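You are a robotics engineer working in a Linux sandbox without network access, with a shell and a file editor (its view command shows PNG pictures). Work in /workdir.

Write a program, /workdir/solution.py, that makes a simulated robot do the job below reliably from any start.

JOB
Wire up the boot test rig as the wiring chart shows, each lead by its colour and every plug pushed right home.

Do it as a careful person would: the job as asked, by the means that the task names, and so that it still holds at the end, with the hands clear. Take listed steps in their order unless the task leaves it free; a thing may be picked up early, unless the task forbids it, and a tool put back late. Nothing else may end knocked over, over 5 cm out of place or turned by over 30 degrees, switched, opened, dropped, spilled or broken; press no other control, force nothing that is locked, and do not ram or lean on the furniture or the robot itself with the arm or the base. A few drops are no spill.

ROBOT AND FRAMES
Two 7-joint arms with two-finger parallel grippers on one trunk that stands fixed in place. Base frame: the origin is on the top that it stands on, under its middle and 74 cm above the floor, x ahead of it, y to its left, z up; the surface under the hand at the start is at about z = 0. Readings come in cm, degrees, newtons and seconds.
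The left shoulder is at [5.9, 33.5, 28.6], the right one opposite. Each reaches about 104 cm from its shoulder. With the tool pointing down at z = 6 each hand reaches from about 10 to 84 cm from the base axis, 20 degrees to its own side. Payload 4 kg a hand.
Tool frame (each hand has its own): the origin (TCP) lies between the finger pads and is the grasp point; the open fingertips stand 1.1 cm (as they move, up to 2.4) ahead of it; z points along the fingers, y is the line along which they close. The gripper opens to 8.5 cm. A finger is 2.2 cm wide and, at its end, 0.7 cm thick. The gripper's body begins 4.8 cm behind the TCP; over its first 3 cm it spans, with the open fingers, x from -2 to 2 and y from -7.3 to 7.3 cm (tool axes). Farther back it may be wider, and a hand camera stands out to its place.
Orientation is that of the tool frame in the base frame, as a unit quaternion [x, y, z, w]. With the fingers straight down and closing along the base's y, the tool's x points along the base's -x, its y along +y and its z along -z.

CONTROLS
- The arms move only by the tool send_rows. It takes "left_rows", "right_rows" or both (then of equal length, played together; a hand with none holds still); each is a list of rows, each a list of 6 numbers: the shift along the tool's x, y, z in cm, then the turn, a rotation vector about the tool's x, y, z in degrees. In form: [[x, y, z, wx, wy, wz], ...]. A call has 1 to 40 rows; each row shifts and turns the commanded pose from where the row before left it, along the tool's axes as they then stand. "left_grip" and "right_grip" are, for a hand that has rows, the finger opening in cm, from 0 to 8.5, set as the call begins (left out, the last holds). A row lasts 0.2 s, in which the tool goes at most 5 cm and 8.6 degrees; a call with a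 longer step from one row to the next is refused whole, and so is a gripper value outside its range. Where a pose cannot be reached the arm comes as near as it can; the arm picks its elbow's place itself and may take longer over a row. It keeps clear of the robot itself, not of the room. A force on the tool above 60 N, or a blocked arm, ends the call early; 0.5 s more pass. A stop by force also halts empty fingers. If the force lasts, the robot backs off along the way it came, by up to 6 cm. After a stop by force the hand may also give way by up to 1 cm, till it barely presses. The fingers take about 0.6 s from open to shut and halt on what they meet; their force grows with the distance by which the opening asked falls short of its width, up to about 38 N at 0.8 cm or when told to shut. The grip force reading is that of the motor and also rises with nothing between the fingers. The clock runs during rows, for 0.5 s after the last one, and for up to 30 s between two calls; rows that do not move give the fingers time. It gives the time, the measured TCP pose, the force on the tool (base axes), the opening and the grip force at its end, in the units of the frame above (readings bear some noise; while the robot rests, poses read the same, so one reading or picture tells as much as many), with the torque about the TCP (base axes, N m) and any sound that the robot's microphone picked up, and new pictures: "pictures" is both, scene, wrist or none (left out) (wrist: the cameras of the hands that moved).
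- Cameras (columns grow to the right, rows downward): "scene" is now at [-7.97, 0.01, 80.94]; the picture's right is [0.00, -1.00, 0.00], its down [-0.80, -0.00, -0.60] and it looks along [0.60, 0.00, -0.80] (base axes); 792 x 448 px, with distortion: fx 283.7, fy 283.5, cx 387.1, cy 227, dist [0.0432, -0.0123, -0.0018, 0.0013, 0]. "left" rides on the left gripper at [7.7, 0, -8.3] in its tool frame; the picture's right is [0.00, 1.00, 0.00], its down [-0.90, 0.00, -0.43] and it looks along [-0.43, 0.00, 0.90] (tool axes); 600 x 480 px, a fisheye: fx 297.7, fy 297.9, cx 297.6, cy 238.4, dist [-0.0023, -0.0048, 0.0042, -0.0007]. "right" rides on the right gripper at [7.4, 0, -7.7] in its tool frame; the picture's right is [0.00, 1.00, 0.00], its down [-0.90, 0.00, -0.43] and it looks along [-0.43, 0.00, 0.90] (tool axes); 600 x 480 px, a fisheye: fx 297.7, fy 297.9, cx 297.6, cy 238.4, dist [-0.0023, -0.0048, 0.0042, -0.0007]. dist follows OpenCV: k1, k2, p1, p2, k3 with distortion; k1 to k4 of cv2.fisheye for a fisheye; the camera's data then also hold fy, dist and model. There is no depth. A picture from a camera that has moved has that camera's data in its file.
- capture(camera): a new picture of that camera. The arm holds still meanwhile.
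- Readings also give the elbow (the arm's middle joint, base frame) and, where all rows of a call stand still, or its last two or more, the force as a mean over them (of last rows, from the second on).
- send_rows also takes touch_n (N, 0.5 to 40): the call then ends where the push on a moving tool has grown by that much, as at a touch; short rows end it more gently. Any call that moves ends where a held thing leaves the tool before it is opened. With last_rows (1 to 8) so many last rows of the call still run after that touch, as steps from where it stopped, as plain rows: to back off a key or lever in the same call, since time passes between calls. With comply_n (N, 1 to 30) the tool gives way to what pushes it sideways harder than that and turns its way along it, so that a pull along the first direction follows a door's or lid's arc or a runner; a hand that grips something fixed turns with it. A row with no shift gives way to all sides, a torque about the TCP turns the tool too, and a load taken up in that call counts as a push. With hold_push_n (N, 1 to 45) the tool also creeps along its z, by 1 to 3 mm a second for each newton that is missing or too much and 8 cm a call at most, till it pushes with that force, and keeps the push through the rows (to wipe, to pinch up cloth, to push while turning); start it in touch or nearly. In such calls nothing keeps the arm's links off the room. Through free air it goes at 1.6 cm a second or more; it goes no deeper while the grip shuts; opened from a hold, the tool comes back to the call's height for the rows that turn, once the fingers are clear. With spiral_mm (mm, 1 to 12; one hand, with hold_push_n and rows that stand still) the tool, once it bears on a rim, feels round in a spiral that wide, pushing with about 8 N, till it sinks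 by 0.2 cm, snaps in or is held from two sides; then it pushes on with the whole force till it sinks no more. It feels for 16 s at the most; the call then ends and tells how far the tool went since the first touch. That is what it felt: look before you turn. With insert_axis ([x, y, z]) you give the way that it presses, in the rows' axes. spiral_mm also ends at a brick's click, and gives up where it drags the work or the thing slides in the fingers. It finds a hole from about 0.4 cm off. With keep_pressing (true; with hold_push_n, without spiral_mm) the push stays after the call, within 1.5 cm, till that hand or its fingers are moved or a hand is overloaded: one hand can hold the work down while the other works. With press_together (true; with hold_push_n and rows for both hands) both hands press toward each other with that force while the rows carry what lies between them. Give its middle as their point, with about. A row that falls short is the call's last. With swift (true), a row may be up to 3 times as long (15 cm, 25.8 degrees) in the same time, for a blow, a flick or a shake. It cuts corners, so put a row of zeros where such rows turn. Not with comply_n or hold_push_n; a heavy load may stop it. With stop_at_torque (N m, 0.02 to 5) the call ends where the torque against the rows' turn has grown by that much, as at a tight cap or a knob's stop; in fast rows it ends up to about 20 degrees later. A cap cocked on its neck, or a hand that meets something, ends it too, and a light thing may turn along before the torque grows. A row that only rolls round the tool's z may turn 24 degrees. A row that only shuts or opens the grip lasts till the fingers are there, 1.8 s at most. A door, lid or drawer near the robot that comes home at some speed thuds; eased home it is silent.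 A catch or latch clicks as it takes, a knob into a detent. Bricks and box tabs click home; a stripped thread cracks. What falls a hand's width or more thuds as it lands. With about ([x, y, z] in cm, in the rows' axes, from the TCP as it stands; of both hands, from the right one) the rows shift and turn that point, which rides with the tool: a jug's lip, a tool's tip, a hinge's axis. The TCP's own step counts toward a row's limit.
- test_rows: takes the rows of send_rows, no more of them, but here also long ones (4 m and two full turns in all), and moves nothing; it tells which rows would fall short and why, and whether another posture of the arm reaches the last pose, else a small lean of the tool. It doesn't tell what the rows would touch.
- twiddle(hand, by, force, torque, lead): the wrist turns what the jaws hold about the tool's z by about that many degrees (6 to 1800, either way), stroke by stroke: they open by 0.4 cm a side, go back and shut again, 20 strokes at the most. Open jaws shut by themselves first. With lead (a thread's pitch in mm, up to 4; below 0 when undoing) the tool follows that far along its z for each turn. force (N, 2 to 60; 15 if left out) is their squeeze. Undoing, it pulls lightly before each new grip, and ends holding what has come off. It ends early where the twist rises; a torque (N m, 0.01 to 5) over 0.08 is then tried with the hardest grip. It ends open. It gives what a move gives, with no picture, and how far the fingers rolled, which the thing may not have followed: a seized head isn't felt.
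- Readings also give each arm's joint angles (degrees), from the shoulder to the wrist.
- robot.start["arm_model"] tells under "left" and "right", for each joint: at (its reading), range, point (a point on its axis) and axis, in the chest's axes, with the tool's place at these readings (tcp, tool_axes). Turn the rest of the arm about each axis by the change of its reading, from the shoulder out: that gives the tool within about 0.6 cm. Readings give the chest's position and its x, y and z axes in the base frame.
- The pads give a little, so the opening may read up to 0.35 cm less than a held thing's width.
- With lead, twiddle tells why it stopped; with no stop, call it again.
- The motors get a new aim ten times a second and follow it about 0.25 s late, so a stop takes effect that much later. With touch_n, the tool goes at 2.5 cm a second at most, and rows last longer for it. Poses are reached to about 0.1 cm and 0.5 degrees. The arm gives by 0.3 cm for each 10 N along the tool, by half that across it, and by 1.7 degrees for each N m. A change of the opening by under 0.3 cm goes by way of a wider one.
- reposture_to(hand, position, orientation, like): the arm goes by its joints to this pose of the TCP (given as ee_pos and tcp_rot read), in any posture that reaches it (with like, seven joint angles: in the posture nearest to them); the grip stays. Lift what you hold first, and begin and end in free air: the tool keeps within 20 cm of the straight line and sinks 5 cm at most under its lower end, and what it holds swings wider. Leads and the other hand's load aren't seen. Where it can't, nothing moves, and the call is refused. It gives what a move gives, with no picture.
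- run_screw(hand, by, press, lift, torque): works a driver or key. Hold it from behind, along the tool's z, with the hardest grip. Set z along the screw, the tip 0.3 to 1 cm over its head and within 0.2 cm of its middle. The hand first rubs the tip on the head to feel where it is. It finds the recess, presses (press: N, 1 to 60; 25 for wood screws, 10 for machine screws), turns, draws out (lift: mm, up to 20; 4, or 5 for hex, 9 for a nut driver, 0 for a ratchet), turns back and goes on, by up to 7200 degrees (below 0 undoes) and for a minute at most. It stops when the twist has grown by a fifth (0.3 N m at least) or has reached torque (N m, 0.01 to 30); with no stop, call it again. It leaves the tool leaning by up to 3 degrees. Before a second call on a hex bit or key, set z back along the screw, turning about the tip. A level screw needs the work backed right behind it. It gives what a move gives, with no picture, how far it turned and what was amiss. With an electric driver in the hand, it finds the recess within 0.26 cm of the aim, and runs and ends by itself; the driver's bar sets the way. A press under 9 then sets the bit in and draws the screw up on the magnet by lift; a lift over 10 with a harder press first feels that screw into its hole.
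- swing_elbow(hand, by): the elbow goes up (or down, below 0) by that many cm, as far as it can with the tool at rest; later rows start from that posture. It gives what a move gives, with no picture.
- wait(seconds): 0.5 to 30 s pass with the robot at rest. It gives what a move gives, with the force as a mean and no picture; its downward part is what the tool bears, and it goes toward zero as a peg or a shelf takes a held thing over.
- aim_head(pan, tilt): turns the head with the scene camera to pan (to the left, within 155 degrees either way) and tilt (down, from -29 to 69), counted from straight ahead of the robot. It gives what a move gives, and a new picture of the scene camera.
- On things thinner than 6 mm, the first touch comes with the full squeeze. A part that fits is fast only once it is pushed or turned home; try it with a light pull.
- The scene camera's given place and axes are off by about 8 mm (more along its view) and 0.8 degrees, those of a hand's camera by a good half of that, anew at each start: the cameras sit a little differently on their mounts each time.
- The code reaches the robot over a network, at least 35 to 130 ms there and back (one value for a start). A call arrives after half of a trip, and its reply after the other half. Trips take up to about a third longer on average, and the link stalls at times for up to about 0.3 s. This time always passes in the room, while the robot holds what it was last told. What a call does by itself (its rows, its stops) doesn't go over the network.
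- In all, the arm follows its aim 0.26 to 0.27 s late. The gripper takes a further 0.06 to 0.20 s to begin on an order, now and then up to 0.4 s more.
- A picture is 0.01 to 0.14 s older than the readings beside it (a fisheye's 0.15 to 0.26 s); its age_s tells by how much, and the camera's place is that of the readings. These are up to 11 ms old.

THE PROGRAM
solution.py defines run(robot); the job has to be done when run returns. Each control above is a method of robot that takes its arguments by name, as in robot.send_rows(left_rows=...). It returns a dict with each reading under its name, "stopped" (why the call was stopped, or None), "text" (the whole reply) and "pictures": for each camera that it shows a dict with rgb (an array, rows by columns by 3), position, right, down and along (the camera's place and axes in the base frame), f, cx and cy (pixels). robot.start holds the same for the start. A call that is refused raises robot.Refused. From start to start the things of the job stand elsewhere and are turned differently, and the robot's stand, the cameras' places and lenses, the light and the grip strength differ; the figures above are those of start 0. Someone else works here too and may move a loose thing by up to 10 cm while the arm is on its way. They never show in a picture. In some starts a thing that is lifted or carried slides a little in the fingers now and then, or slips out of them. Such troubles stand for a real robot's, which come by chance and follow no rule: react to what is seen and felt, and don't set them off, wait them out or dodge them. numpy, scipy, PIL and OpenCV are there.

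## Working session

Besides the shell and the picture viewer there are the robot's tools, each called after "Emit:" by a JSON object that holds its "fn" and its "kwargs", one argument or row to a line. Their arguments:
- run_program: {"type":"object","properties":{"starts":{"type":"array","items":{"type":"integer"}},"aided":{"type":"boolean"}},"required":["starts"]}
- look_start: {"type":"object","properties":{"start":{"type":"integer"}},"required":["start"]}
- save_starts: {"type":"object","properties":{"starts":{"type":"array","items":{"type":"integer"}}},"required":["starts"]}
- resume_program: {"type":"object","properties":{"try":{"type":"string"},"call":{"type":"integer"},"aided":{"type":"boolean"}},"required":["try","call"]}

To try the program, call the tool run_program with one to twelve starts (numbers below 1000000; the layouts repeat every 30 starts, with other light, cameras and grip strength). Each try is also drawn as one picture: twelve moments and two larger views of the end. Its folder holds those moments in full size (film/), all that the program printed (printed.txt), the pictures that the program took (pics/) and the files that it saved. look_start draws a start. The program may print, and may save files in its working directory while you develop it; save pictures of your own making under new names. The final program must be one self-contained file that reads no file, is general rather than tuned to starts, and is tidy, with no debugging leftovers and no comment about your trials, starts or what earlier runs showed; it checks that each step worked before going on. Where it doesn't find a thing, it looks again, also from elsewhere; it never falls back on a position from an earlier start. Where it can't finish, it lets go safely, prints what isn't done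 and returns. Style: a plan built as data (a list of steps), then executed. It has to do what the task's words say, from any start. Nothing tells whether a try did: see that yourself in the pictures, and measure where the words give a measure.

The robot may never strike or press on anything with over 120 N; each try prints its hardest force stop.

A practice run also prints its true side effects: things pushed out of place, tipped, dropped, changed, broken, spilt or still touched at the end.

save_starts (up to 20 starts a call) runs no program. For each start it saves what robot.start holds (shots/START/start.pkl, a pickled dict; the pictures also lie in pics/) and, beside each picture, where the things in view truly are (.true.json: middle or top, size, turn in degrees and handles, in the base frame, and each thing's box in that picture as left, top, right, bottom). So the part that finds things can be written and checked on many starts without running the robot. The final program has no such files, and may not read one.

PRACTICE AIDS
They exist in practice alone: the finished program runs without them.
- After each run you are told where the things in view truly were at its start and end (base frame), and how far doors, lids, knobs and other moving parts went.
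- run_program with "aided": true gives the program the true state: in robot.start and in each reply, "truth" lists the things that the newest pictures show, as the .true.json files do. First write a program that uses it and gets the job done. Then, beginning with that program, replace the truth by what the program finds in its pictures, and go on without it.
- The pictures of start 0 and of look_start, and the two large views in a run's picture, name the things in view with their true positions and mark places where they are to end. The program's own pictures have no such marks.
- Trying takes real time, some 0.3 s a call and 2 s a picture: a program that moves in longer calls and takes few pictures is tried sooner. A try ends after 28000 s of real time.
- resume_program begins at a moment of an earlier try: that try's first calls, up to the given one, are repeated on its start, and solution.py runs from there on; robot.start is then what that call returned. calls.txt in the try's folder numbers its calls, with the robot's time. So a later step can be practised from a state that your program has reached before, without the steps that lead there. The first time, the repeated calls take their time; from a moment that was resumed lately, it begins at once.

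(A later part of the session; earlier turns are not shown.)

```bash
cd /workdir && cat src/c_plugs.py src/d_hand.py
```

```text
# ------------------------------------------------------------------------------------------------
# Finding the plugs

Plug = namedtuple('Plug', 'kind pose score')
Mark = namedtuple('Mark', 'map spots cover weight')


def rod(front, back, width, height, corner):
    """The corners of a bar along x with rounded edges."""
    angles = np.radians(np.arange(11.25, 360, 22.5))
    ring = np.stack([np.cos(angles), np.sin(angles)], -1)
    ring = np.sign(ring) * (np.array([width, height]) / 2 - corner) + ring * corner
    return np.array([(x, y, z) for x in (front, back) for y, z in ring])


def plug_parts(kind):
    """A plug's body, its sleeve, its first bit of cable, and the room that its pin takes."""
    shape = SHAPES[kind]
    sleeve_end = -shape.length - SLEEVE_LENGTH
    return [rod(0, -shape.length, shape.width, shape.height, shape.corner),
            rod(-shape.length, sleeve_end, SLEEVE_WIDTH, SLEEVE_WIDTH, SLEEVE_WIDTH / 2),
            rod(sleeve_end, sleeve_end - 1.2, CABLE_WIDTH, CABLE_WIDTH, CABLE_WIDTH / 2),
            rod(shape.pin + 0.2, 0.15, shape.width - 0.1, 0.6, 0.2)]


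def patch(xs, ys):
    """Points 0.2 apart all over a level rectangle."""
    x, y = np.meshgrid(*(np.linspace(low, high, 2 + int((high - low) / 0.2)) for low, high in (xs, ys)))
    return np.stack([x.ravel(), y.ravel(), np.zeros(x.size)], -1)


def fill(image, points, value):
    hull = cv2.convexHull(np.round(np.clip(points, -2e4, 2e4) * 16).astype(np.int32))
    cv2.fillConvexPoly(image, hull, value, shift=4)


def colour_shares(rgb, visible):
    """How far each spot differs from the bench around it toward each lead's colour and toward gold."""
    weight = np.repeat(visible[..., None], 3, -1).astype(np.float32)
    nearby = cv2.blur(rgb * weight, (81, 81)) / (cv2.blur(weight, (81, 81)) + 1e-6)
    small = cv2.resize(np.where(weight, rgb, nearby), None, fx=0.25, fy=0.25, interpolation=cv2.INTER_AREA)
    bench = cv2.medianBlur(np.round(np.clip(small, 0, 255)).astype(np.uint8), 17).astype(np.float32)
    bench = cv2.resize(cv2.blur(bench, (3, 3)), rgb.shape[1::-1])
    r, g, b = np.moveaxis((rgb + 2) / (bench + 2), -1, 0)
    red, blue = (r - g) / (r + g + b) / 0.25 - 0.15, (b - r) / (r + g + b) / 0.16 - 0.15
    grey = np.clip(1 - 2 * np.maximum(red, blue), 0, 1)
    headroom = np.clip(255 - bench, 6, 0.75 * bench + 6)
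    dark = np.clip(grey * (0.8 - np.maximum(r, b)) / 0.27, 0, 1)
    glint = cv2.getStructuringElement(cv2.MORPH_ELLIPSE, (7, 7))
    return {'red': red, 'blue': blue, 'gold': (g - b) / (r + g + b) / 0.07 - 0.15,
            'black': cv2.morphologyEx(dark, cv2.MORPH_CLOSE, glint),
            'white': grey * (((rgb - bench) / headroom)[..., :2].mean(-1) - 0.2) / 0.7}


class TopView:
    """A hand camera's picture laid flat on the bench, with a map for each lead's colour."""
    STEP, LEVEL = 0.08, 0.4

    def __init__(self, view, rig, fingers, feet):
        self.eye = view.camera.place
        self.corner = np.array([rig.place[0] + 10, self.eye[1] + self.eye[2], self.LEVEL])
        extent = np.array([2 * self.eye[2], self.corner[0] - self.eye[0] + 0.9 * self.eye[2]])
        spots = grid(self.corner, -LEFT * self.STEP, -AHEAD * self.STEP, *4 * (extent / self.STEP / 4).astype(int))
        pixels = view.project(spots)
        hand = np.zeros(view.rgb.shape[:2], np.uint8)
        fill(hand, view.project(fingers), 1)
        hidden = view.sample(pixels, cv2.dilate(hand, np.ones((7, 7), np.uint8))).astype(np.uint8)
        for box in BOXES.values():
            fill(hidden, self.cells(rig.apply([(x, y, z) for x in (-0.15, box.depth) for z in (0, box.height)
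                                               for y in (box.right - 0.2, box.left + 0.2)])), 1)
        for foot in feet:
            fill(hidden, self.cells(Pose(foot, turned(rise=90)).apply(rod(0, 14, 14, 14, 7))), 1)
        across = spots[..., 1] - rig.place[1]
        visible = view.shows(pixels, 8) & (hidden == 0) & (across > BENCH_RIGHT + 4) & (across < BENCH_LEFT - 4)
        self.visible = visible.astype(np.float32)
        self.maps = {colour: np.clip(share, 0, 1) * self.visible
                     for colour, share in colour_shares(view.sample(pixels), visible).items()}

    def cells(self, points):
        """Where points show in the maps, as column and row."""
        sight = np.asarray(points, float) - self.eye
        flat = self.eye + sight * (self.LEVEL - self.eye[2]) / np.minimum(sight[..., 2:], -1.0)
        return (self.corner - flat)[..., 1::-1] / self.STEP

    def spots(self, rows, columns):
        return self.corner - self.STEP * np.stack([rows, columns, np.zeros_like(rows)], -1)

    def read(self, image, points):
        return map_coordinates(image, np.moveaxis(self.cells(points)[..., ::-1], -1, 0), order=1)

    def blurred(self, image, by):
        return cv2.GaussianBlur(image, (0, 0), by / self.STEP)

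    def distance_to(self, marked):
        return self.STEP * cv2.distanceTransform((~marked).astype(np.uint8), cv2.DIST_L2, 3)

    def usable(self, colour):
        """Where a colour's map can be trusted: in view and not under another lead."""
        others = [self.maps[other] for other in CHART if other not in (colour, 'black')]
        return self.visible * np.clip(1.2 - 1.6 * np.maximum.reduce(others), 0, 1)

    def solid(self, colour):
        """Where a lead surely shows; the shadows beside other leads don't count as black."""
        if colour != 'black':
            return self.maps[colour] > 0.5
        return (self.maps[colour] > 0.85) & (self.distance_to(self.usable(colour) < 0.5) > 0.8)

    def outline(self, colour, kind, pose):
        """Spots on and around a plug at this pose, and how much of each the plug would cover."""
        parts = plug_parts(kind)
        if colour == 'white':  # its shaded sides and edges look like the bench
            parts[0][:, 1] *= 0.92
            parts[0][:, 2] = np.maximum(parts[0][:, 2], SHAPES[kind].height / 2 - 0.25)
        parts = [self.cells(pose.apply(part)) for part in parts]
        first = np.floor(np.concatenate(parts).min(0)) - 12
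        size = (np.concatenate(parts).max(0) + 12 - first).astype(int)[::-1]
        fine, pin = np.zeros(size * 4, np.float32), np.zeros(size, np.uint8)
        for part in parts[:3]:
            fill(fine, (part - first) * 4 + 1.5, 1.0)
        fill(pin, parts[3] - first, 1)
        cover = cv2.resize(fine, tuple(size[::-1].tolist()), interpolation=cv2.INTER_AREA)
        rows, columns = np.nonzero((self.distance_to(cover > 0.5) < 0.55) & ((pin == 0) | (cover > 0.9)))
        spots = self.spots(rows + first[1], columns + first[0])
        keep = (spots - self.spots(*parts[2].mean(0)[::-1])) @ pose.turn[:, 0] > 0
        return spots[keep], self.blurred(cover, 0.08)[rows, columns][keep]

    def marks(self, colour, kind, pose, usable):
        """What should show of a plug at this pose: its body in its colour, a banana's pin in gold."""
        spots, cover = self.outline(colour, kind, pose)
        marks = [Mark(self.maps[colour], spots, cover, self.read(usable, spots))]
        if kind == 'banana':
            flat = patch((0.6, 2.2), (-0.7, 0.7))
            outside = np.maximum(abs(flat[:, 1]) - 0.22, flat[:, 0] - SHAPES[kind].pin)
            spots = pose.apply(flat)
            marks.append(Mark(self.maps['gold'], spots, np.clip(0.5 - outside / 0.2, 0, 1),
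                              4 * self.read(usable, spots)))
        return marks

    def fit(self, colour, kind, pose, usable):
        """The plug near this pose that best matches the maps; its score is 1 at best."""
        def moved(values):
            return middle @ Pose((*values[:2], 0), turned(values[2] * 30)) @ middle.inverse()

        def misses(values):
            return np.concatenate([mark.weight * (self.read(mark.map, moved(values).apply(mark.spots)) - mark.cover)
                                   for mark in marks] + [values])

        for _ in range(2):
            marks, middle = self.marks(colour, kind, pose, usable), Pose(pose.apply(-1.6 * AHEAD))
            best = least_squares(misses, np.zeros(3), max_nfev=12)
            pose = moved(best.x) @ pose
        seen = sum(np.sum((mark.weight * mark.cover) ** 2) for mark in marks)
        return Plug(kind, pose, (seen - 2 * best.cost) / max(seen, 0.8 * np.sum(marks[0].cover ** 2)))

    def first_guess(self, colour, spot, banana):
        """The rough pose of a plug whose body shows at a spot, by its cable and its pin."""
        flat = patch((-4.8, 1.2), (-1.0, 1.0))
        plug = (flat[:, 0] < 0) & (abs(flat[:, 1]) < np.where(flat[:, 0] > -2.7, 0.7, 0.3))
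        pin = (flat[:, 0] > 0.3) & (abs(flat[:, 1]) < 0.3)
        guesses = [Pose(spot, turned(yaw)) @ Pose((ahead, aside, 0)) for yaw in range(0, 360, 10)
                   for ahead in np.arange(0.4, 2.5, 0.4) for aside in (-0.25, 0, 0.25)]
        spots = np.array([guess.apply(flat) for guess in guesses])
        misses = np.sum((self.read(self.maps[colour], spots) - plug) ** 2, -1)
        misses -= 3 * banana * self.read(self.maps['gold'], spots[:, pin]).sum(-1)
        return guesses[np.argmin(misses)].shifted(-UP * self.LEVEL)

    def loose_plugs(self, colour, kinds, seats):
        """A colour's plugs on the bench, clearest first, each as its fit for every one of kinds."""
        usable = self.usable(colour)
        for seat in seats:
            fill(usable, self.cells(seat.apply(rod(0, -4.0, 2.0, 1.4, 0.5))), 0.0)
        thick = self.blurred(self.maps[colour] * usable, 0.4)
        found = []
        while len(found) < 6 and thick.max() > 0.55:
            row, column = np.unravel_index(np.argmax(thick), thick.shape)
            cv2.circle(thick, (int(column), int(row)), round(1.8 / self.STEP), 0.0, -1)
            guess = self.first_guess(colour, self.spots(row, column), 'banana' in kinds)
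            fits = {kind: self.fit(colour, kind, guess.shifted(UP * SHAPES[kind].height / 2), usable) for kind in kinds}
            found.append((max(fits.values(), key=lambda fit: fit.score), fits))
        plugs, taken = [], []
        for best, fits in sorted(found, key=lambda entry: -entry[0].score):
            front, middle = best.pose.apply([0.4 * AHEAD, -1.6 * AHEAD])
            repeated = any(np.all(abs(other.apply(middle) + 2 * AHEAD)[:2] < (3.5, 0.9)) for other in taken)
            if best.score > 0.7 and self.read(self.visible, [front])[0] > 0.5 and not repeated:
                plugs.append(fits)
                taken.append(best.pose.inverse())
        return plugs

    def plug_in(self, colour, kind, seat):
        """The plug that sticks in a socket, however far, or None."""
        usable, fits = self.usable(colour), []
        for gap in np.arange(-0.3, SHAPES[kind].pin + 0.3, 0.1):
            for aside in (-0.15, 0.0, 0.15):
                pose = seat @ Pose((-gap, aside, 0))
                spots, cover = self.outline(colour, kind, pose)
                weight = self.read(usable, spots) ** 2
                miss = np.sum(weight * (self.read(self.maps[colour], spots) - cover) ** 2)
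                seen = np.sum(weight * cover ** 2)
                fits.append(Plug(kind, seat @ Pose(-gap * AHEAD), (seen - miss) / max(seen, 0.25 * np.sum(cover ** 2))))
        best = max(fits, key=lambda fit: fit.score)
        return best if best.score > 0.6 and best.pose.distance(seat) < SHAPES[kind].pin + 0.1 else None

    def cable_poses(self, colour):
        """Poses along the thin stretches of a lead, taken to lie on the bench, x along the cable."""
        smooth = self.blurred(self.maps[colour], 0.2)
        thin = self.distance_to(self.blurred(self.maps[colour], 0.4) > 0.68) > 1.3
        ridge = smooth * (thin & self.solid(colour) & (self.distance_to(self.visible < 0.5) > 1.0))
        down, across = np.gradient(smooth)
        slopes = [self.blurred(product, 0.5) for product in (across * across - down * down, -2 * across * down)]
        poses = []
        while ridge.max() > 0.4:
            row, column = np.unravel_index(np.argmax(ridge), ridge.shape)
            cv2.circle(ridge, (int(column), int(row)), round(0.9 / self.STEP), 0.0, -1)
            yaw = np.degrees(np.arctan2(slopes[1][row, column], slopes[0][row, column])) / 2
            spot = self.spots(row, column)
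            poses.append(Pose(spot + (self.eye - spot) * (CABLE_WIDTH / 2 - self.LEVEL) / self.eye[2], turned(yaw)))
        return poses


# ------------------------------------------------------------------------------------------------
# The hands

TIP = 2.36  # from the TCP to the tips of nearly shut fingers
PAD_HALF_WIDTH, FINGER_THICKNESS = 1.1, 0.8
TRAVEL_HEIGHT = 16.5  # the fingers pass over the boxes
REST_POSTURE = [-7.0, 13.0, -14.0, 53.0, 10.0, 104.0, 146.0]
SHORTEST_SPAN, LONGEST_SPAN = 25.5, 72.0  # from the shoulder to the wrist
STILL = [0.0] * 6


def hand_points(opening, fingers_only=False):
    """Points all over the hand and its camera, in the tool frame."""
    def part(*levels):
        return np.array([(side * x, y, z) for x, ys, z in levels for y in ys for side in (-1, 1)])

    inner = opening / 2
    parts = [part((1.15, (inner, inner + FINGER_THICKNESS), TIP), (1.15, (inner, inner + 1.3), -1.2)),
             part((1.4, (inner, inner + 2.4), -1.0), (1.4, (2.0, 6.6), -5.0), (1.4, (2.0, 7.0), -7.0)),
             part((2.0, (inner, inner + 1.8), -1.8), (2.0, (0.4, 2.4), -6.0))]
    parts += [corners * (1, -1, 1) for corners in parts]
    if not fingers_only:
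        parts += [part((2.0, (-4.0, 4.0), -4.8), (3.0, (-7.3, 7.3), -7.8), (4.5, (-4.5, 4.5), -12.0)),
                  part((2.8, (-4.5, 4.5), -6.0), (2.8, (-4.5, 4.5), -12.0)) + 7.7 * AHEAD]
    shares = np.linspace(0, 0.5, 4)[:, None, None, None]
    return np.concatenate([(shares * corners[:, None] + (1 - shares) * corners[None]).reshape(-1, 3)
                           for corners in parts])


def row_between(before, after):
    step = before.inverse() @ after
    return [*step.place.tolist(), *Rotation.from_matrix(step.turn).as_rotvec(degrees=True).tolist()]


class Hand:
    """One arm; readings is the newest reply, shared by both."""

    def __init__(self, robot, side, readings):
        self.robot, self.side, self.readings = robot, side, readings
        self.outward = 1.0 if side == 'left' else -1.0
        self.rest = Pose((50, 35 * self.outward, 53), fingers_down(30 * self.outward, 15))
        self.mount = None
        model = robot.start['arm_model'][side]
        chest = Pose(readings['chest position'], np.transpose(readings['chest axes']))
        self.shoulder = chest.apply(model['point'][1])
        self.wrist = -UP * np.linalg.norm(np.subtract(model['tcp'], model['point'][5]))

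    def read(self, name):
        return self.readings[f'{self.side}_{name}']

    @property
    def pose(self):
        return Pose(self.read('ee_pos'), Rotation.from_quat(self.read('tcp_rot')).as_matrix())

    def slack(self, poses, wall):
        """Roughly how many cm the arm keeps from its limits on the way through these poses.

        A hand turned inward of its arm makes the elbow swing out, on the right toward the wall.
        """
        wrists = np.array([pose.apply(self.wrist) for pose in poses])
        arms = np.linspace(wrists, np.append(wrists[1:], wrists[-1:], 0), 5) - self.shoulder
        spans = np.linalg.norm(arms, axis=-1)
        headings = (np.array([pose.yaw - 180 for pose in poses]) * self.outward + 90) % 360 - 90
        inward = np.degrees(np.arctan2(arms[0, :, 1] * self.outward, arms[0, :, 0])) - headings
        elbow = self.shoulder[1] + 0.4 * arms[0, :, 1].min() - 0.5 * max(0.0, inward.max() + 8)
        other_arm = np.linalg.norm((wrists - self.shoulder * (1, -1, 1))[:, :2], axis=1)
        return min(spans.min() - SHORTEST_SPAN, LONGEST_SPAN - spans.max(), other_arm.min() - 19.5,
                   (42 - inward.max()) / 4, 170 - headings.max(), 170 - np.ptp(headings),
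                   elbow - wall - 9 if self.outward < 0 else 9)

    def lifted(self, pose, height):
        """The pose at this height at least, drawn toward the shoulder if the arm is too short for it."""
        pose = pose.shifted(UP * max(0.0, height - pose.place[2]))
        arm = pose.apply(self.wrist) - self.shoulder
        share = np.sqrt((LONGEST_SPAN - 0.5) ** 2 - arm[2] ** 2) / np.linalg.norm(arm[:2])
        return pose.shifted(arm * (1, 1, 0) * min(0.0, share - 1))

    def reaches(self, poses):
        rows = [row_between(*pair) for pair in zip([self.pose, *poses], poses)]
        return 'fall short' not in self.robot.test_rows(**{f'{self.side}_rows': rows})['text']

    def send(self, rows, grip=None, **options):
        options[f'{self.side}_rows'] = rows
        if grip is not None:
            options[f'{self.side}_grip'] = float(grip)
        reply = self.robot.send_rows(**options)
        self.readings.update(reply)
        return reply

    def go(self, poses, pace, grip=None, **options):
        """Heads through the poses at pace cm a row; returns why it was stopped, if it was."""
        way = [self.pose]
        for pose in poses:
            start = way[-1]
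            count = int(np.ceil(max(start.distance(pose) / pace, start.angle(pose) / 7.0, 0.5)))
            way += [start.toward(pose, (i + 1) / count) for i in range(count)]
        rows = [row_between(*pair) for pair in zip(way, way[1:])]
        for first in range(0, len(rows), 40):
            stopped = self.send(rows[first:first + 40], grip, **options)['stopped']
            if stopped:
                return stopped
        return None

    def move(self, *poses, pace=4.0, **options):
        """Goes through the poses in free air."""
        stopped = self.go(poses, pace, **options)
        if stopped:
            raise Setback(f'the {self.side} arm was {stopped}')
        if self.pose.distance(poses[-1]) > 1.5 or self.pose.angle(poses[-1]) > 4:
            raise Setback(f'the {self.side} arm fell short of its aim')

    def settle(self, pose, within):
        """Takes out what a move left of the way to a pose."""
        for _ in range(3):
            if self.pose.distance(pose) > within:
                self.move(self.pose.toward(pose, 0.8))

    def feel(self, pose, force, pace):
        """Creeps toward a pose until the push on the tool has grown by force; tells whether it did."""
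        return bool(self.go([pose], pace, touch_n=force))

    def grip(self, opening):
        self.send([STILL], opening)
        return self.read('grip_width')

    def picture(self):
        return self.send([STILL], pictures='wrist')['pictures'][self.side]

    def park(self):
        """Rises out of the other arm's way and takes a posture that leaves every joint room."""
        here = self.pose
        across = np.clip(here.place[1] * self.outward, 0, 33) * self.outward
        self.go([self.lifted(here, TRAVEL_HEIGHT), Pose((42, across, 40), here.turn)], 4.8, grip=3.0)
        try:
            self.readings.update(self.robot.reposture_to(
                hand=self.side, position=self.rest.place.tolist(), like=REST_POSTURE,
                orientation=Rotation.from_matrix(self.rest.turn).as_quat().tolist()))
        except self.robot.Refused:
            self.move(self.rest)
```

```bash
cd /workdir && head -c 29000 src/e_job.py
```

```text
# ------------------------------------------------------------------------------------------------
# The job

Grasp = namedtuple('Grasp', 'hand tool way width')  # tool: its pose in the frame of what it holds
GRIP_BEHIND = 1.85  # from a plug's front to the middle of the pads
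SPARE_OPENING = 1.0
CARRY_HEIGHT = 7.5
CLOSE_LOOK_HEIGHT = 11.5
LEANS = (8, 5, 11, 2, 14, -1, 17, -4)  # fingers near upright get the deepest hold on a flat plug
SHIFT_LEANS = (0, 8, -8, 16, -16, 24, -24)
SURVEY_VIEWS = ((0, 0, 25, 0), (-3, -22, 12, -15), (-6, 22, 25, 10), (-12, 0, 8, 18), (-17, 0, 18, -10))


def tool_on(height, behind, lean, yaw=0.0):
    """The tool's pose in the frame of a thing that it holds with the fingertips on the bench."""
    turn = fingers_down(yaw, lean)
    lowest = PAD_HALF_WIDTH * abs(np.sin(np.radians(lean))) - height / 2
    return Pose(-behind * AHEAD - (TIP + lowest / np.cos(np.radians(lean))) * turn[:, 2], turn)


class Job:
    def __init__(self, robot):
        self.robot = robot
        readings = dict(robot.start)
        self.hands = [Hand(robot, side, readings) for side in ('left', 'right')]
        self.feet = [np.zeros(3)] + [hand.shoulder * (1, 1, 0) for hand in self.hands]
        self.working = None
        self.rig = None
        self.last_seen = {}  # for a socket, the pose of the plug that belongs in it
        self.seated = set()
        self.tries, self.hindered = Counter(), Counter()

    # ---- room

    def take_turn(self, hand):
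        if self.working not in (None, hand):
            self.working.park()
        self.working = hand
        return hand

    def make_room(self):
        for hand in sorted(self.hands, key=lambda hand: -hand.outward * hand.pose.place[1]):
            hand.park()

    def clear_hands(self):
        self.take_turn(None)

    def seat(self, name):
        return self.rig @ Pose(socket_spot(name))

    def taken_seats(self, names=SOCKETS):
        return [self.seat(name) for name in names if name in self.seated]

    def clearance(self, points):
        """The least distance from points to the boxes and the plugs in them."""
        points = self.rig.inverse().apply(points)
        blocks = [((0, box.right, 0), (box.depth, box.left, box.height)) for box in BOXES.values()]
        blocks += [socket_spot(name) + [(-4.5, -0.8, -0.8), (0, 0.8, 0.6)] for name in self.seated]
        return min(np.linalg.norm(np.clip(points, low, high) - points, axis=1).min() for low, high in blocks)

    def grasps(self, tool, way, width):
        """The grasps, with their slack, by which a held thing can go through these poses."""
        poses = [pose @ tool for pose in way]
        slacks = [(hand.slack(poses, self.rig.place[1] + BENCH_RIGHT), hand) for hand in self.hands]
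        found = [(slack, Grasp(hand, tool, poses, width)) for slack, hand in slacks if slack > 0]
        body = hand_points(width + SPARE_OPENING) if found else None
        return found if found and all(self.clearance(pose.apply(body)) > 0.3 for pose in poses) else []

    def manages(self, hand, tool, way, width):
        return any(grasp.hand is hand for _, grasp in self.grasps(tool, way, width))

    def choose(self, grasps):
        """The first of these grasps that the robot confirms it can carry out."""
        for grasp in islice(grasps, 8):
            hand = self.take_turn(grasp.hand)
            if hand.reaches([hand.lifted(grasp.way[0], TRAVEL_HEIGHT), *grasp.way]):
                return grasp
        return None

    # ---- looking

    def survey(self):
        """Finds the rig and the hand cameras' mounts."""
        heads = ((0, 58), (0, 48), (-15, 62), (15, 62))
        roughs = (rough_rig(View(self.robot.aim_head(pan=pan, tilt=tilt)['pictures']['scene'])) for pan, tilt in heads)
        rough = next(filter(None, roughs), None)
        if rough is None:
            raise Setback('the rig is nowhere to be seen')
        pictures = []
        for hand in self.hands:
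            self.take_turn(hand)
            for across, yaw, lean, roll in SURVEY_VIEWS:
                pose = Pose((rough.place[0] - 5, across * hand.outward, 13),
                            fingers_down(yaw * hand.outward, lean, roll * hand.outward))
                if hand.reaches([pose]):
                    hand.move(pose)
                    pictures.append((hand.side, hand.picture()))
        rig, mounts, agreeing = calibrate(pictures, rough)
        if min(agreeing.values()) < 10:
            raise Setback('too few sockets showed clearly')
        self.rig = rig
        for hand in self.hands:
            hand.mount = mounts[hand.side]

    def look(self, hand):
        view = View(hand.picture(), hand.mount)
        fingers = hand.pose.apply(hand_points(hand.read('grip_width'), fingers_only=True))
        return TopView(view, self.rig, fingers, self.feet)

    def overview(self, y, back=0.0, lean=-20):
        """Looks down on the bench in front of the rig, about this y."""
        y = float(np.clip(y, max(-40, self.rig.place[1] + BENCH_RIGHT + 24), 40))
        hand = self.take_turn(max(self.hands, key=lambda hand: y * hand.outward + 28 * (hand is self.working)))
        turn = fingers_down(np.clip(y * hand.outward - 20, 0, 20) * hand.outward, lean)
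        pose = Pose((self.rig.place[0] - 1 - back, y, 17 + max(0, back)), turn)
        raised = hand.lifted(hand.pose, TRAVEL_HEIGHT)
        if not hand.reaches([raised, pose]):
            hand.park()
            raised = hand.pose
        hand.move(raised, pose, pace=4.8, grip=2.6)
        return self.look(hand)

    def loose_plugs(self, top, colour):
        """The loose plugs of a lead that a view shows, by the socket that each belongs in."""
        names = [name for name in CHART[colour] if name not in self.seated]
        kinds = [SOCKETS[name].kind for name in names]
        found = top.loose_plugs(colour, set(kinds), self.taken_seats())[:len(names)]

        def merit(pairs):
            plugs = [(fits[SOCKETS[name].kind], self.seat(name)) for name, fits in pairs]
            return sum(plug.score - 2e-5 * plug.pose.distance(seat) ** 2 for plug, seat in plugs)

        pairs = max((list(zip(order, found)) for order in permutations(names)), key=merit)
        plugs = {name: fits[SOCKETS[name].kind] for name, fits in pairs}
        self.last_seen.update({name: plug.pose for name, plug in plugs.items()})
        return plugs

    def scan(self):
        """Notes where the leads lie."""
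        sightings = {colour: [] for colour in CHART}
        for across in (-28, -3, 22):
            top = self.overview(self.rig.place[1] + across)
            for colour in CHART:
                sightings[colour].append(self.loose_plugs(top, colour))
        for found in sightings.values():
            best = max(found, key=lambda plugs: sum(plug.score for plug in plugs.values()))
            self.last_seen.update({name: plug.pose for name, plug in best.items()})

    def find(self, name):
        """A view that shows the plug for a socket, and that plug, whether loose or half in."""
        colour, seat = LEAD_OF[name], self.seat(name)
        y = 0.7 * self.last_seen.get(name, seat).place[1] + 0.3 * seat.place[1]
        tops = []
        for aside, back in ((0, 0), (8, -4), (-8, 5), (24, 3), (-24, 3), (-8, -4)):
            tops.append(self.overview(y + aside + 3 * (self.tries[name] % 3 - 1), back))
            plug = self.loose_plugs(tops[-1], colour).get(name)
            if self.tries[name] > 1:
                plug = tops[-1].plug_in(colour, SOCKETS[name].kind, seat) or plug
            if plug:
                return tops[-1], plug
        return tops[0], None

    def crowding(self, top, colour, places, width):
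        """For each of these grip places on a lead, whether a lead or the unseen is in the fingers' way."""
        reach = width / 2 + 0.3 + FINGER_THICKNESS
        flat = patch((-1.3, 1.3), (-reach, reach))
        points = np.array([place.apply(flat) for place in places])
        crowded = top.read(top.visible, points).mean(-1) < 0.7
        for other, names in CHART.items():
            hanging = np.interp(self.rig.place[0] - points[..., :1], (4, 15), (SOCKET_HEIGHT - 0.5, 0)) * UP
            solid = top.solid(other).astype(np.float32)
            counted = abs(flat[:, 1]) > width / 2 + 0.6 if other == colour else np.ones(len(flat))
            for level in (points, points + hanging)[:1 + (other != colour and not self.seated.isdisjoint(names))]:
                crowded |= top.read(solid, level) @ counted > 3
        return crowded

    # ---- handling

    def take(self, hand, pose, width):
        """Closes on a thing with the fingertips on the bench; False if they can't get down there.

        The fingers narrow just above the bench, so that they come down inside any cable nearby.
        Where they catch on the thing's own edge, a nudge from both sides centres it.
        """
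        above = pose.shifted(UP * 1.4)
        hand.move(pose.shifted(UP * 6), above, pace=2.0, grip=width + SPARE_OPENING)
        hand.settle(above, 0.2)
        hand.feel(pose.shifted(UP * 0.4), 3, 0.25)
        for openings in ([width + 0.3], [width, width + 0.35]):
            for opening in openings:
                hand.grip(opening)
            hand.feel(pose.shifted(-UP * 0.4), 4, 0.15)
            if hand.pose.place[2] - pose.place[2] < 0.14:
                self.squeeze(hand, width)
                return True
        self.let_go(hand, width)
        return False

    def squeeze(self, hand, width):
        felt = hand.grip(0)
        if abs(felt - width) > (0.14 if width > CABLE_WIDTH else 0.35):
            self.let_go(hand, max(felt, width))
            raise Setback(f'the fingers closed to {felt} cm on what should be {width} cm wide')

    def let_go(self, hand, width):
        hand.grip(width + SPARE_OPENING)
        hand.go([hand.pose.shifted(UP * 8 - AHEAD * 0.6)], 2.0)

    def put_down(self, hand, width):
        if not hand.feel(hand.pose.shifted(UP * (TIP + 0.9 - hand.pose.place[2])), 8, 1.0):
            hand.feel(hand.pose.shifted(-UP * 1.0), 3, 0.2)
        self.let_go(hand, width)

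    def way_to_socket(self, kind, pose, name):
        """The poses through which a plug goes from the bench into its socket."""
        seat, pin = self.seat(name), SHAPES[kind].pin
        from_face = -self.rig.inverse().apply(pose.apply(AHEAD * pin))[0]
        lifted = pose.shifted(UP * (CARRY_HEIGHT - pose.place[2]) - AHEAD * max(0.0, 4 - from_face))
        ready = seat @ Pose(-AHEAD * (pin + 0.4))
        above = ready.shifted(UP * (CARRY_HEIGHT - SOCKET_HEIGHT) - AHEAD * 0.4)
        return [pose, pose.toward(lifted, 0.5), lifted, lifted.toward(above, 0.5), above, ready, seat]

    def plugging_grasps(self, kind, pose, name):
        """The grasps that take a plug from this pose right into its socket, best first."""
        shape, way = SHAPES[kind], self.way_to_socket(kind, pose, name)
        if min(self.clearance(step.apply(rod(shape.pin, 0, 1, 1, 0.2))) for step in way[1:3]) < 0.2:
            return []
        rated = [(rank / 3 + max(0, 3 - slack) + (grasp.hand is not self.working), grasp)
                 for rank, lean in enumerate(LEANS)
                 for slack, grasp in self.grasps(tool_on(shape.height, GRIP_BEHIND, lean), way, shape.width)]
        return [grasp for _, grasp in sorted(rated, key=lambda entry: entry[0])]

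    def connect(self, name):
        """Takes the plug for a socket there, or first to a place from where that can be done."""
        self.tries[name] += 1
        colour, kind = LEAD_OF[name], SOCKETS[name].kind
        shape = SHAPES[kind]
        top, plug = self.find(name)
        if plug is None:
            self.shift(top, name, self.last_seen.get(name, self.seat(name)), by_cable=True)
            raise Setback('its plug is nowhere to be seen')
        if plug.pose.place[2] > SOCKET_HEIGHT / 2:
            return self.push_again(top, plug, name)
        grasp = self.choose(self.plugging_grasps(kind, plug.pose, name))
        if grasp is None:
            self.shift(top, name, plug.pose, by_cable=False)
            raise Setback('its plug lay out of reach')
        hand = grasp.hand
        hand.move(*(hand.lifted(grasp.way[0], height) for height in (TRAVEL_HEIGHT, CLOSE_LOOK_HEIGHT)),
                  grip=shape.width + SPARE_OPENING)
        close = self.look(hand)
        poses = [fits[kind].pose for fits in close.loose_plugs(colour, [kind], self.taken_seats())]
        pose = next((pose for pose in poses if pose.distance(plug.pose) < 1.2 and pose.angle(plug.pose) < 12), None)
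        if pose is None:
            raise Setback("its plug wasn't where it had been seen")
        wary = self.hindered[name] < 2
        crowded = wary and self.crowding(close, colour, [pose @ Pose(-GRIP_BEHIND * AHEAD)], shape.width)[0]
        if crowded or not self.take(hand, pose @ grasp.tool, shape.width):
            self.hindered[name] += 1
            self.shift(top, name, pose, by_cable=True)
            raise Setback("something lay in the fingers' way")
        held = Pose((hand.pose.inverse() @ pose).place * (1, 0, 1), grasp.tool.turn.T)
        way = self.way_to_socket(kind, pose, name)
        if self.crowding(close, colour, [pose @ Pose(0.8 * AHEAD)], shape.width)[0]:  # a lead lies across the pin
            detour = [pose] + self.way_to_socket(kind, pose @ Pose((-shape.pin - 0.8, 0, 0.3)), name)
            way = detour if self.manages(hand, held.inverse(), detour, shape.width) else way
        try:
            hand.move(*(step @ held.inverse() for step in way[1:-1]), pace=2.0, touch_n=10)
            hand.settle(way[-2] @ held.inverse(), 0.1)
            self.push_home(hand, held, name, was_in=False)
        except Setback:
            self.lay_aside(top, hand, held, name)
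            raise

    def push_home(self, hand, held, name, was_in):
        """Pushes the held plug in until it snaps, tries it with a light pull and lets go."""
        seat, width = self.seat(name), SHAPES[SOCKETS[name].kind].width
        inward = seat.turn[:, 0]
        reply = hand.send([STILL] * 2, hold_push_n=25, spiral_mm=5, insert_axis=(inward @ hand.pose.turn).tolist())
        gap = -(seat.inverse() @ hand.pose @ held).place[0]
        if hand.read('grip_width') < width - 0.3:
            raise Setback('its plug slipped out of the fingers')
        if 'snap' not in str(reply.get('heard')) and not (was_in and gap < 0.2):
            raise Setback("its plug didn't snap in")
        if not hand.feel(hand.pose.shifted(-inward * 0.6), 3, 0.05):
            raise Setback("its plug didn't hold against a light pull")
        self.seated.add(name)
        self.let_go(hand, width)

    def lay_aside(self, top, hand, held, name):
        """After a mishap, lays the plug down where it can lie flat, if the fingers still hold it."""
        kind, seat, width = SOCKETS[name].kind, self.seat(name), hand.read('grip_width')
        if width > 0.5:
            if seat.distance(hand.pose @ held) < 4:
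                hand.feel(hand.pose.shifted(-AHEAD * 2.5), 30, 0.5)
            for place in islice(self.clear_places(top, name, seat.shifted(-AHEAD * 8)), 30):
                way = self.way_to_socket(kind, place, name)[4::-1]
                if self.manages(hand, held.inverse(), way, width):
                    hand.go([step @ held.inverse() for step in way[:-1]], 2.0, touch_n=10)
                    break
            self.put_down(hand, width)
        self.last_seen[name] = hand.pose @ held

    def push_again(self, top, plug, name):
        """Grips a plug that sticks in its socket and pushes it home."""
        shape = SHAPES[plug.kind]
        way = [plug.pose, self.seat(name)]
        grasp = self.choose(grasp for lean in LEANS
                            for _, grasp in self.grasps(tool_on(1.4, GRIP_BEHIND + 0.2, lean), way, shape.width))
        if grasp is None:
            raise Setback("its plug can't be reached in the socket")
        hand, pose = grasp.hand, grasp.way[0]
        hand.move(hand.lifted(pose, TRAVEL_HEIGHT), pose.shifted(UP * 2), pace=2.0, grip=shape.width + SPARE_OPENING)
        hand.move(pose, pace=0.4, touch_n=3)
        self.squeeze(hand, shape.width)
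        held = hand.pose.inverse() @ plug.pose
        try:
            self.push_home(hand, held, name, was_in=True)
        except Setback:
            self.lay_aside(top, hand, held, name)
            raise

    def clear_places(self, top, name, pose):
        """Places from where a plug could go right into its socket: first near, free and roomy ones."""
        colour, kind, seat = LEAD_OF[name], SOCKETS[name].kind, self.seat(name)
        places = [Pose((*seat.apply((x, y, 0))[:2], SHAPES[kind].height / 2), turned(pose.yaw * share))
                  for x in range(-18, -3, 2) for y in range(-24, 25, 2) for share in (0, 0.5, 1)]
        places = [place for place in places if place.distance(pose) > 3.5
                  and all(place.distance(anchor) < 24 for anchor in self.taken_seats(CHART[colour]))]
        costs = np.array([place.distance(pose) + abs(place.yaw) / 20 for place in places])
        for behind, width, cost in ((GRIP_BEHIND, 4.0, 15), (4.5, 1.0, 8), (7.0, 1.0, 4)):
            costs += cost * self.crowding(top, colour, [place @ Pose(-behind * AHEAD) for place in places], width)
        tight = []
        for place in (places[index] for index in np.argsort(costs)):
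            if self.plugging_grasps(kind, place, name):
                if all(self.plugging_grasps(kind, place.shifted(by), name) for by in (AHEAD, -AHEAD, LEFT, -LEFT)):
                    yield place
                else:
                    tight.append(place)
        yield from tight

    def shifting_grasps(self, top, name, pose, by_cable):
        """The grasps that bring a plug to a better place or, failing that, half of the way."""
        colour, shape = LEAD_OF[name], SHAPES[SOCKETS[name].kind]
        cable = [spot for spot in top.cable_poses(colour)
                 if all(spot.distance(anchor) > 12 for anchor in self.taken_seats(CHART[colour]))]
        holds = [] if by_cable else [(pose @ Pose(-GRIP_BEHIND * AHEAD), shape.width, shape.height)]
        holds += [(spot, CABLE_WIDTH, CABLE_WIDTH) for spot in sorted(cable, key=Pose(pose.apply(-4 * AHEAD)).distance)]
        holds = [hold for hold in holds[:18] if not self.crowding(top, colour, [hold[0]], hold[1] + 0.4)[0]]
        places = list(islice(self.clear_places(top, name, pose), 30))
        for part, (spot, width, height) in product((1.0, 0.5), holds):
            tools = [tool_on(height, 0, lean, yaw) for lean in SHIFT_LEANS for yaw in (0, 180)]
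            tools = [tool for tool in tools if self.grasps(tool, [spot], width)]
            lift = UP * (0.8 if width == CABLE_WIDTH else 2.0)
            for place in places:
                lying = Pose((*pose.place[:2], place.place[2]), turned(pose.yaw))
                end = lying.toward(place, part) @ lying.inverse() @ spot
                way = [spot, spot.shifted(lift), spot.toward(end, 0.5).shifted(lift), end.shifted(lift), end]
                found = [entry for tool in tools for entry in self.grasps(tool, way, width)]
                if found:
                    yield next((grasp for slack, grasp in found if slack > 1.5), found[0][1])

    def shift(self, top, name, pose, by_cable):
        """Moves a plug to a better place, held by its body or else drawn along by its cable."""
        grasp = self.choose(self.shifting_grasps(top, name, pose, by_cable))
        if grasp is None:
            raise Setback("its plug can't be got at")
        hand, width = grasp.hand, grasp.width
        hand.move(hand.lifted(grasp.way[0], TRAVEL_HEIGHT))
        if self.take(hand, grasp.way[0], width):
            hand.go(grasp.way[1:-1], 2.0, touch_n=6)
            self.put_down(hand, width)

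    def shows_home(self, top, name):
        seat = self.seat(name)
        plug = abs(seat.place[1] - top.eye[1]) < 12 and top.plug_in(LEAD_OF[name], SOCKETS[name].kind, seat)
        return bool(plug) and plug.pose.distance(seat) < 0.35

    def inspect(self):
        """Looks at every seated plug; one that has come out, or partly out, counts as loose again."""
        doubtful = set(self.seated)
        for name in SOCKETS:
            for aside in (-7, 0, 5):
                if name in doubtful:
                    top = self.overview(self.seat(name).place[1] + aside, back=-4, lean=-5)
                    doubtful = {other for other in doubtful if not self.shows_home(top, other)}
        self.seated -= doubtful

    def steady(self):
        """After a setback, opens the working hand and lifts it clear."""
        if self.working:
            self.working.grip(max(2.6, self.working.read('grip_width')))
            self.working.go([self.working.lifted(self.working.pose, CLOSE_LOOK_HEIGHT)], 2.0)

    def socket_order(self):
        """The open sockets, in an order in which a plugged lead seldom hangs over a loose plug."""
        lying = {name: self.rig.inverse().apply(self.last_seen.get(name, self.seat(name)).apply(-GRIP_BEHIND * AHEAD))
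                 for name in SOCKETS if name not in self.seated}

        def hindrance(first, later):
            left, right = (SOCKETS[name].y for name in CHART[first])
            corners = np.array([(0, left), (-10, left), (-15, (left + right) / 2), (-10, right), (0, right)])
            loop = np.linspace(corners[:-1], corners[1:], 12).reshape(-1, 2)
            return sum(max(0.0, 1 - np.linalg.norm(loop - lying[name][:2], axis=1).min() / 5) ** 2
                       for name in CHART[later] if name in lying)

        def cost(order):
            middles = [SOCKETS[CHART[colour][0]].y for colour in order]
            return sum(hindrance(*pair) for pair in combinations(order, 2)) + 1e-3 * np.abs(np.diff([20, *middles])).sum()

        names = []
        for colour in min(permutations(CHART), key=cost):
            ends = [name for name in CHART[colour] if name in lying]
            lies_left = sum(lying[name][1] - SOCKETS[name].y for name in ends) > 0
            names += ends[::-1] if lies_left else ends
        return names


# ------------------------------------------------------------------------------------------------
# The plan

Step = namedtuple('Step', 'title action arguments tries')
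ROUNDS = 3


def carry_out(job, plan):
    """Does the steps in turn, each until it works or its tries are used up; tells whether all worked."""
    worked = 0
    for step in plan:
        for _ in range(step.tries):
            try:
                step.action(*step.arguments)
                worked += 1
                break
            except (Setback, job.robot.Refused) as setback:
                print(f'{step.title}: {setback}')
                job.steady()
    return worked == len(plan)


def run(robot):
    job = Job(robot)
    preparation = [Step('Make room', job.make_room, (), 2), Step('Find the rig', job.survey, (), 3)]
    carry_out(job, preparation)
    if job.rig:
        carry_out(job, [Step('Find the leads', job.scan, (), 2)])
        for _ in range(ROUNDS):
            wiring = [Step(f'Plug {LEAD_OF[name]} into {name}', job.connect, (name,), 5) for name in job.socket_order()]
            if wiring:
                carry_out(job, wiring + [Step('Look the plugs over', job.inspect, (), 2)])
    carry_out(job, [Step('Clear the hands', job.clear_hands, (), 2)])
    undone = [f'{LEAD_OF[name]} in {name}' for name in SOCKETS if name not in job.seated]
    print('Not done: ' + ', '.join(undone) if undone else 'All eight plugs are home.')
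```

Emit:
{"fn": "resume_program", "kwargs": {
  "try": "019_start67",
  "call": 314,
  "aided": true
}}

```text
start 67: the program ran to its end; ended at 571 s after 26 calls; force stops 0; side effects: rig blue lead a is still touched; picture: runs/020_start67/film.png
truly, at the start (base frame, cm): black lead middle [23.4, 20.9, 0.2]; black banana plug middle [34.3, 23.0, 0.6], turned -103.0 degrees; black banana plug middle [32.2, 14.2, 0.6], turned -103.0 degrees; red lead middle [23.4, -7.2, 0.2]; red banana plug middle [32.1, -0.4, 0.6], turned -76.0 degrees; red banana plug middle [34.4, -9.1, 0.6], turned -76.0 degrees; blue lead middle [14.1, -8.3, 0.3]; blue slim usb plug middle [24.1, -4.4, 0.5], turned -92.0 degrees; blue wide usb plug middle [23.6, -13.4, 0.5], turned -94.0 degrees; white lead middle [21.7, -36.2, 0.2]; white slim usb plug middle [27.5, -27.2, 0.4], turned -57.0 degrees; white wide usb plug middle [32.4, -34.7, 0.5], turned -57.0 degrees
truly, at the end (base frame, cm): black lead middle [30.2, 10.4, 3.4]; black banana plug middle [39.0, 16.9, 5.0], turned -91.0 degrees; black banana plug middle [39.0, 0.0, 5.0], turned -91.0 degrees; red lead middle [29.8, 3.8, 2.5]; red banana plug middle [39.0, 12.1, 5.0], turned -90.0 degrees; red banana plug middle [39.0, -4.5, 5.0], turned -90.0 degrees; blue lead middle [25.5, -17.3, 3.4]; blue slim usb plug middle [28.4, -7.5, 5.2], turned -86.0 degrees; blue wide usb plug middle [38.6, -21.6, 5.0], turned -90.0 degrees; white lead middle [21.7, -36.2, 0.2]; white slim usb plug middle [27.5, -27.2, 0.4], turned -57.0 degrees; white wide usb plug middle [32.4, -34.7, 0.5], turned -57.0 degrees
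start [27.75 -7.99 11.75] [-0.1, 0.3, 0.4] 2.29 {'name': 'blue slim usb plug', 'centre': [28.5, -7.9, 0.5], 'size': [1.3, 0.8, 4.2], 'yaw': -89.0, 'tilt': 90, 'foot_top_z': [-0.1, 1.1]}
True
pressed [28.58 -7.92  3.21] [0.2, -0.2, 0.6] 0.02 {'name': 'blue slim usb plug', 'centre': [28.5, -7.8, 0.4], 'size': [1.3, 0.8, 4.2], 'yaw': -88.0, 'tilt': 90, 'foot_top_z': [0.0, 0.8]}
lifted [28.61 -7.78  9.12] [-0.6, -0.4, 1.5] 2.29 {'name': 'blue slim usb plug', 'centre': [28.5, -7.7, 0.5], 'size': [1.3, 0.8, 4.2], 'yaw': -87.0, 'tilt': 90, 'foot_top_z': [-0.1, 1.1]}
later [28.61 -7.78  9.12] [-0.9, -0.2, 0.1] 2.29 {'name': 'blue slim usb plug', 'centre': [28.5, -7.7, 0.5], 'size': [1.3, 0.8, 4.2], 'yaw': -87.0, 'tilt': 90, 'foot_top_z': [-0.1, 1.1]}
False
pressed [28.64 -7.87  3.17] [0.8, -1.2, 8.9] 0.0 {'name': 'blue slim usb plug', 'centre': [28.5, -7.8, 0.4], 'size': [1.3, 0.8, 4.2], 'yaw': -87.0, 'tilt': 90, 'foot_top_z': [0.0, 0.8]}
lifted [28.65 -7.6   8.58] [0.0, 0.7, 0.4] 2.3 {'name': 'blue slim usb plug', 'centre': [28.5, -7.6, 0.5], 'size': [1.3, 0.8, 4.2], 'yaw': -87.0, 'tilt': 90, 'foot_top_z': [-0.1, 1.1]}
later [28.65 -7.6   8.59] [0.0, -0.1, 1.1] 2.3 {'name': 'blue slim usb plug', 'centre': [28.5, -7.6, 0.5], 'size': [1.3, 0.8, 4.2], 'yaw': -87.0, 'tilt': 90, 'foot_top_z': [-0.1, 1.1]}
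True
taken [27.77 -7.68  2.77] [0.3, 0.2, 3.9] 1.25 {'name': 'blue slim usb plug', 'centre': [28.4, -7.6, 0.5], 'size': [1.3, 0.8, 4.2], 'yaw': -86.0, 'tilt': 90, 'foot_top_z': [-0.1, 1.2]}
up [27.73 -7.6   7.54] [-0.7, 0.0, -0.7] 1.15 {'name': 'blue slim usb plug', 'centre': [28.4, -7.5, 5.2], 'size': [1.3, 0.8, 4.2], 'yaw': -86.0, 'tilt': 90, 'foot_top_z': [4.5, 6.0]}
```

Emit:
{"fn": "resume_program", "kwargs": {
  "try": "017_start70",
  "call": 233,
  "aided": true
}}

```text
start 70: the program ran to its end; ended at 502 s after 25 calls; force stops 0; side effects: rig blue lead a is still touched; picture: runs/021_start70/film.png
truly, at the start (base frame, cm): black lead middle [21.0, 36.8, 0.2]; black banana plug middle [31.7, 40.2, 0.6], turned -96.0 degrees; black banana plug middle [30.7, 31.3, 0.6], turned -96.0 degrees; red lead middle [15.0, 12.6, 0.3]; red banana plug middle [23.1, 20.6, 0.6], turned -69.0 degrees; red banana plug middle [26.0, 12.2, 0.6], turned -68.0 degrees; blue lead middle [17.0, 4.4, 0.3]; blue slim usb plug middle [27.8, 5.2, 0.4], turned -108.0 degrees; blue wide usb plug middle [24.6, -3.2, 0.5], turned -112.0 degrees; white lead middle [16.0, -16.5, 0.2]; white slim usb plug middle [26.6, -18.3, 0.4], turned -125.0 degrees; white wide usb plug middle [21.5, -25.8, 0.5], turned -125.0 degrees
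truly, at the end (base frame, cm): black lead middle [24.9, 24.0, 2.5]; black banana plug middle [34.0, 31.9, 5.0], turned -90.0 degrees; black banana plug middle [34.0, 15.0, 5.0], turned -90.0 degrees; red lead middle [24.8, 17.8, 2.6]; red banana plug middle [34.0, 27.1, 5.0], turned -90.0 degrees; red banana plug middle [34.0, 10.5, 5.0], turned -90.0 degrees; blue lead middle [21.9, 1.1, 3.9]; blue slim usb plug middle [24.7, 15.2, 5.8], turned -38.0 degrees; blue wide usb plug middle [33.6, -6.6, 5.1], turned -90.0 degrees; white lead middle [16.0, -16.5, 0.2]; white slim usb plug middle [26.6, -18.3, 0.4], turned -125.0 degrees; white wide usb plug middle [21.5, -25.8, 0.5], turned -125.0 degrees
start [24.79 14.66 11.51] [0.2, -0.5, 0.2] 2.27 {'name': 'blue slim usb plug', 'centre': [25.3, 14.9, 0.7], 'size': [1.3, 0.8, 4.2], 'yaw': -46.0, 'tilt': 82, 'foot_top_z': [-0.2, 1.6]}
True
pressed [25.36 14.88  3.2 ] [-0.5, 0.3, 1.2] 0.0 {'name': 'blue slim usb plug', 'centre': [25.3, 14.9, 0.4], 'size': [1.3, 0.8, 4.2], 'yaw': -50.0, 'tilt': 90, 'foot_top_z': [0.0, 0.8]}
lifted [25.44 15.08  9.03] [-1.2, 0.8, 0.4] 2.28 {'name': 'blue slim usb plug', 'centre': [25.0, 15.0, 0.7], 'size': [1.3, 0.8, 4.2], 'yaw': -43.0, 'tilt': 83, 'foot_top_z': [-0.1, 1.5]}
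later [25.44 15.08  9.04] [0.1, -0.2, -0.5] 2.28 {'name': 'blue slim usb plug', 'centre': [25.0, 15.0, 0.7], 'size': [1.3, 0.8, 4.2], 'yaw': -43.0, 'tilt': 83, 'foot_top_z': [-0.1, 1.5]}
False
pressed [25.19 15.16  3.18] [0.0, -3.1, 8.8] 0.01 {'name': 'blue slim usb plug', 'centre': [25.0, 15.1, 0.4], 'size': [1.3, 0.8, 4.2], 'yaw': -46.0, 'tilt': 90, 'foot_top_z': [0.0, 0.8]}
lifted [25.04 15.04  8.74] [-0.5, 0.1, -0.6] 2.26 {'name': 'blue slim usb plug', 'centre': [24.7, 15.2, 0.7], 'size': [1.3, 0.8, 4.2], 'yaw': -39.0, 'tilt': 83, 'foot_top_z': [-0.2, 1.5]}
later [25.04 15.04  8.74] [0.4, 0.3, 0.5] 2.26 {'name': 'blue slim usb plug', 'centre': [24.7, 15.2, 0.7], 'size': [1.3, 0.8, 4.2], 'yaw': -39.0, 'tilt': 83, 'foot_top_z': [-0.2, 1.5]}
True
taken [24.28 14.59  2.57] [0.1, -0.4, 0.4] 1.33 {'name': 'blue slim usb plug', 'centre': [24.7, 15.2, 0.7], 'size': [1.3, 0.8, 4.2], 'yaw': -38.0, 'tilt': 85, 'foot_top_z': [-0.1, 1.4]}
up [24.29 14.59  7.64] [0.3, -0.3, -0.1] 1.33 {'name': 'blue slim usb plug', 'centre': [24.7, 15.2, 5.8], 'size': [1.3, 0.8, 4.2], 'yaw': -38.0, 'tilt': 85, 'foot_top_z': [5.0, 6.5]}
```

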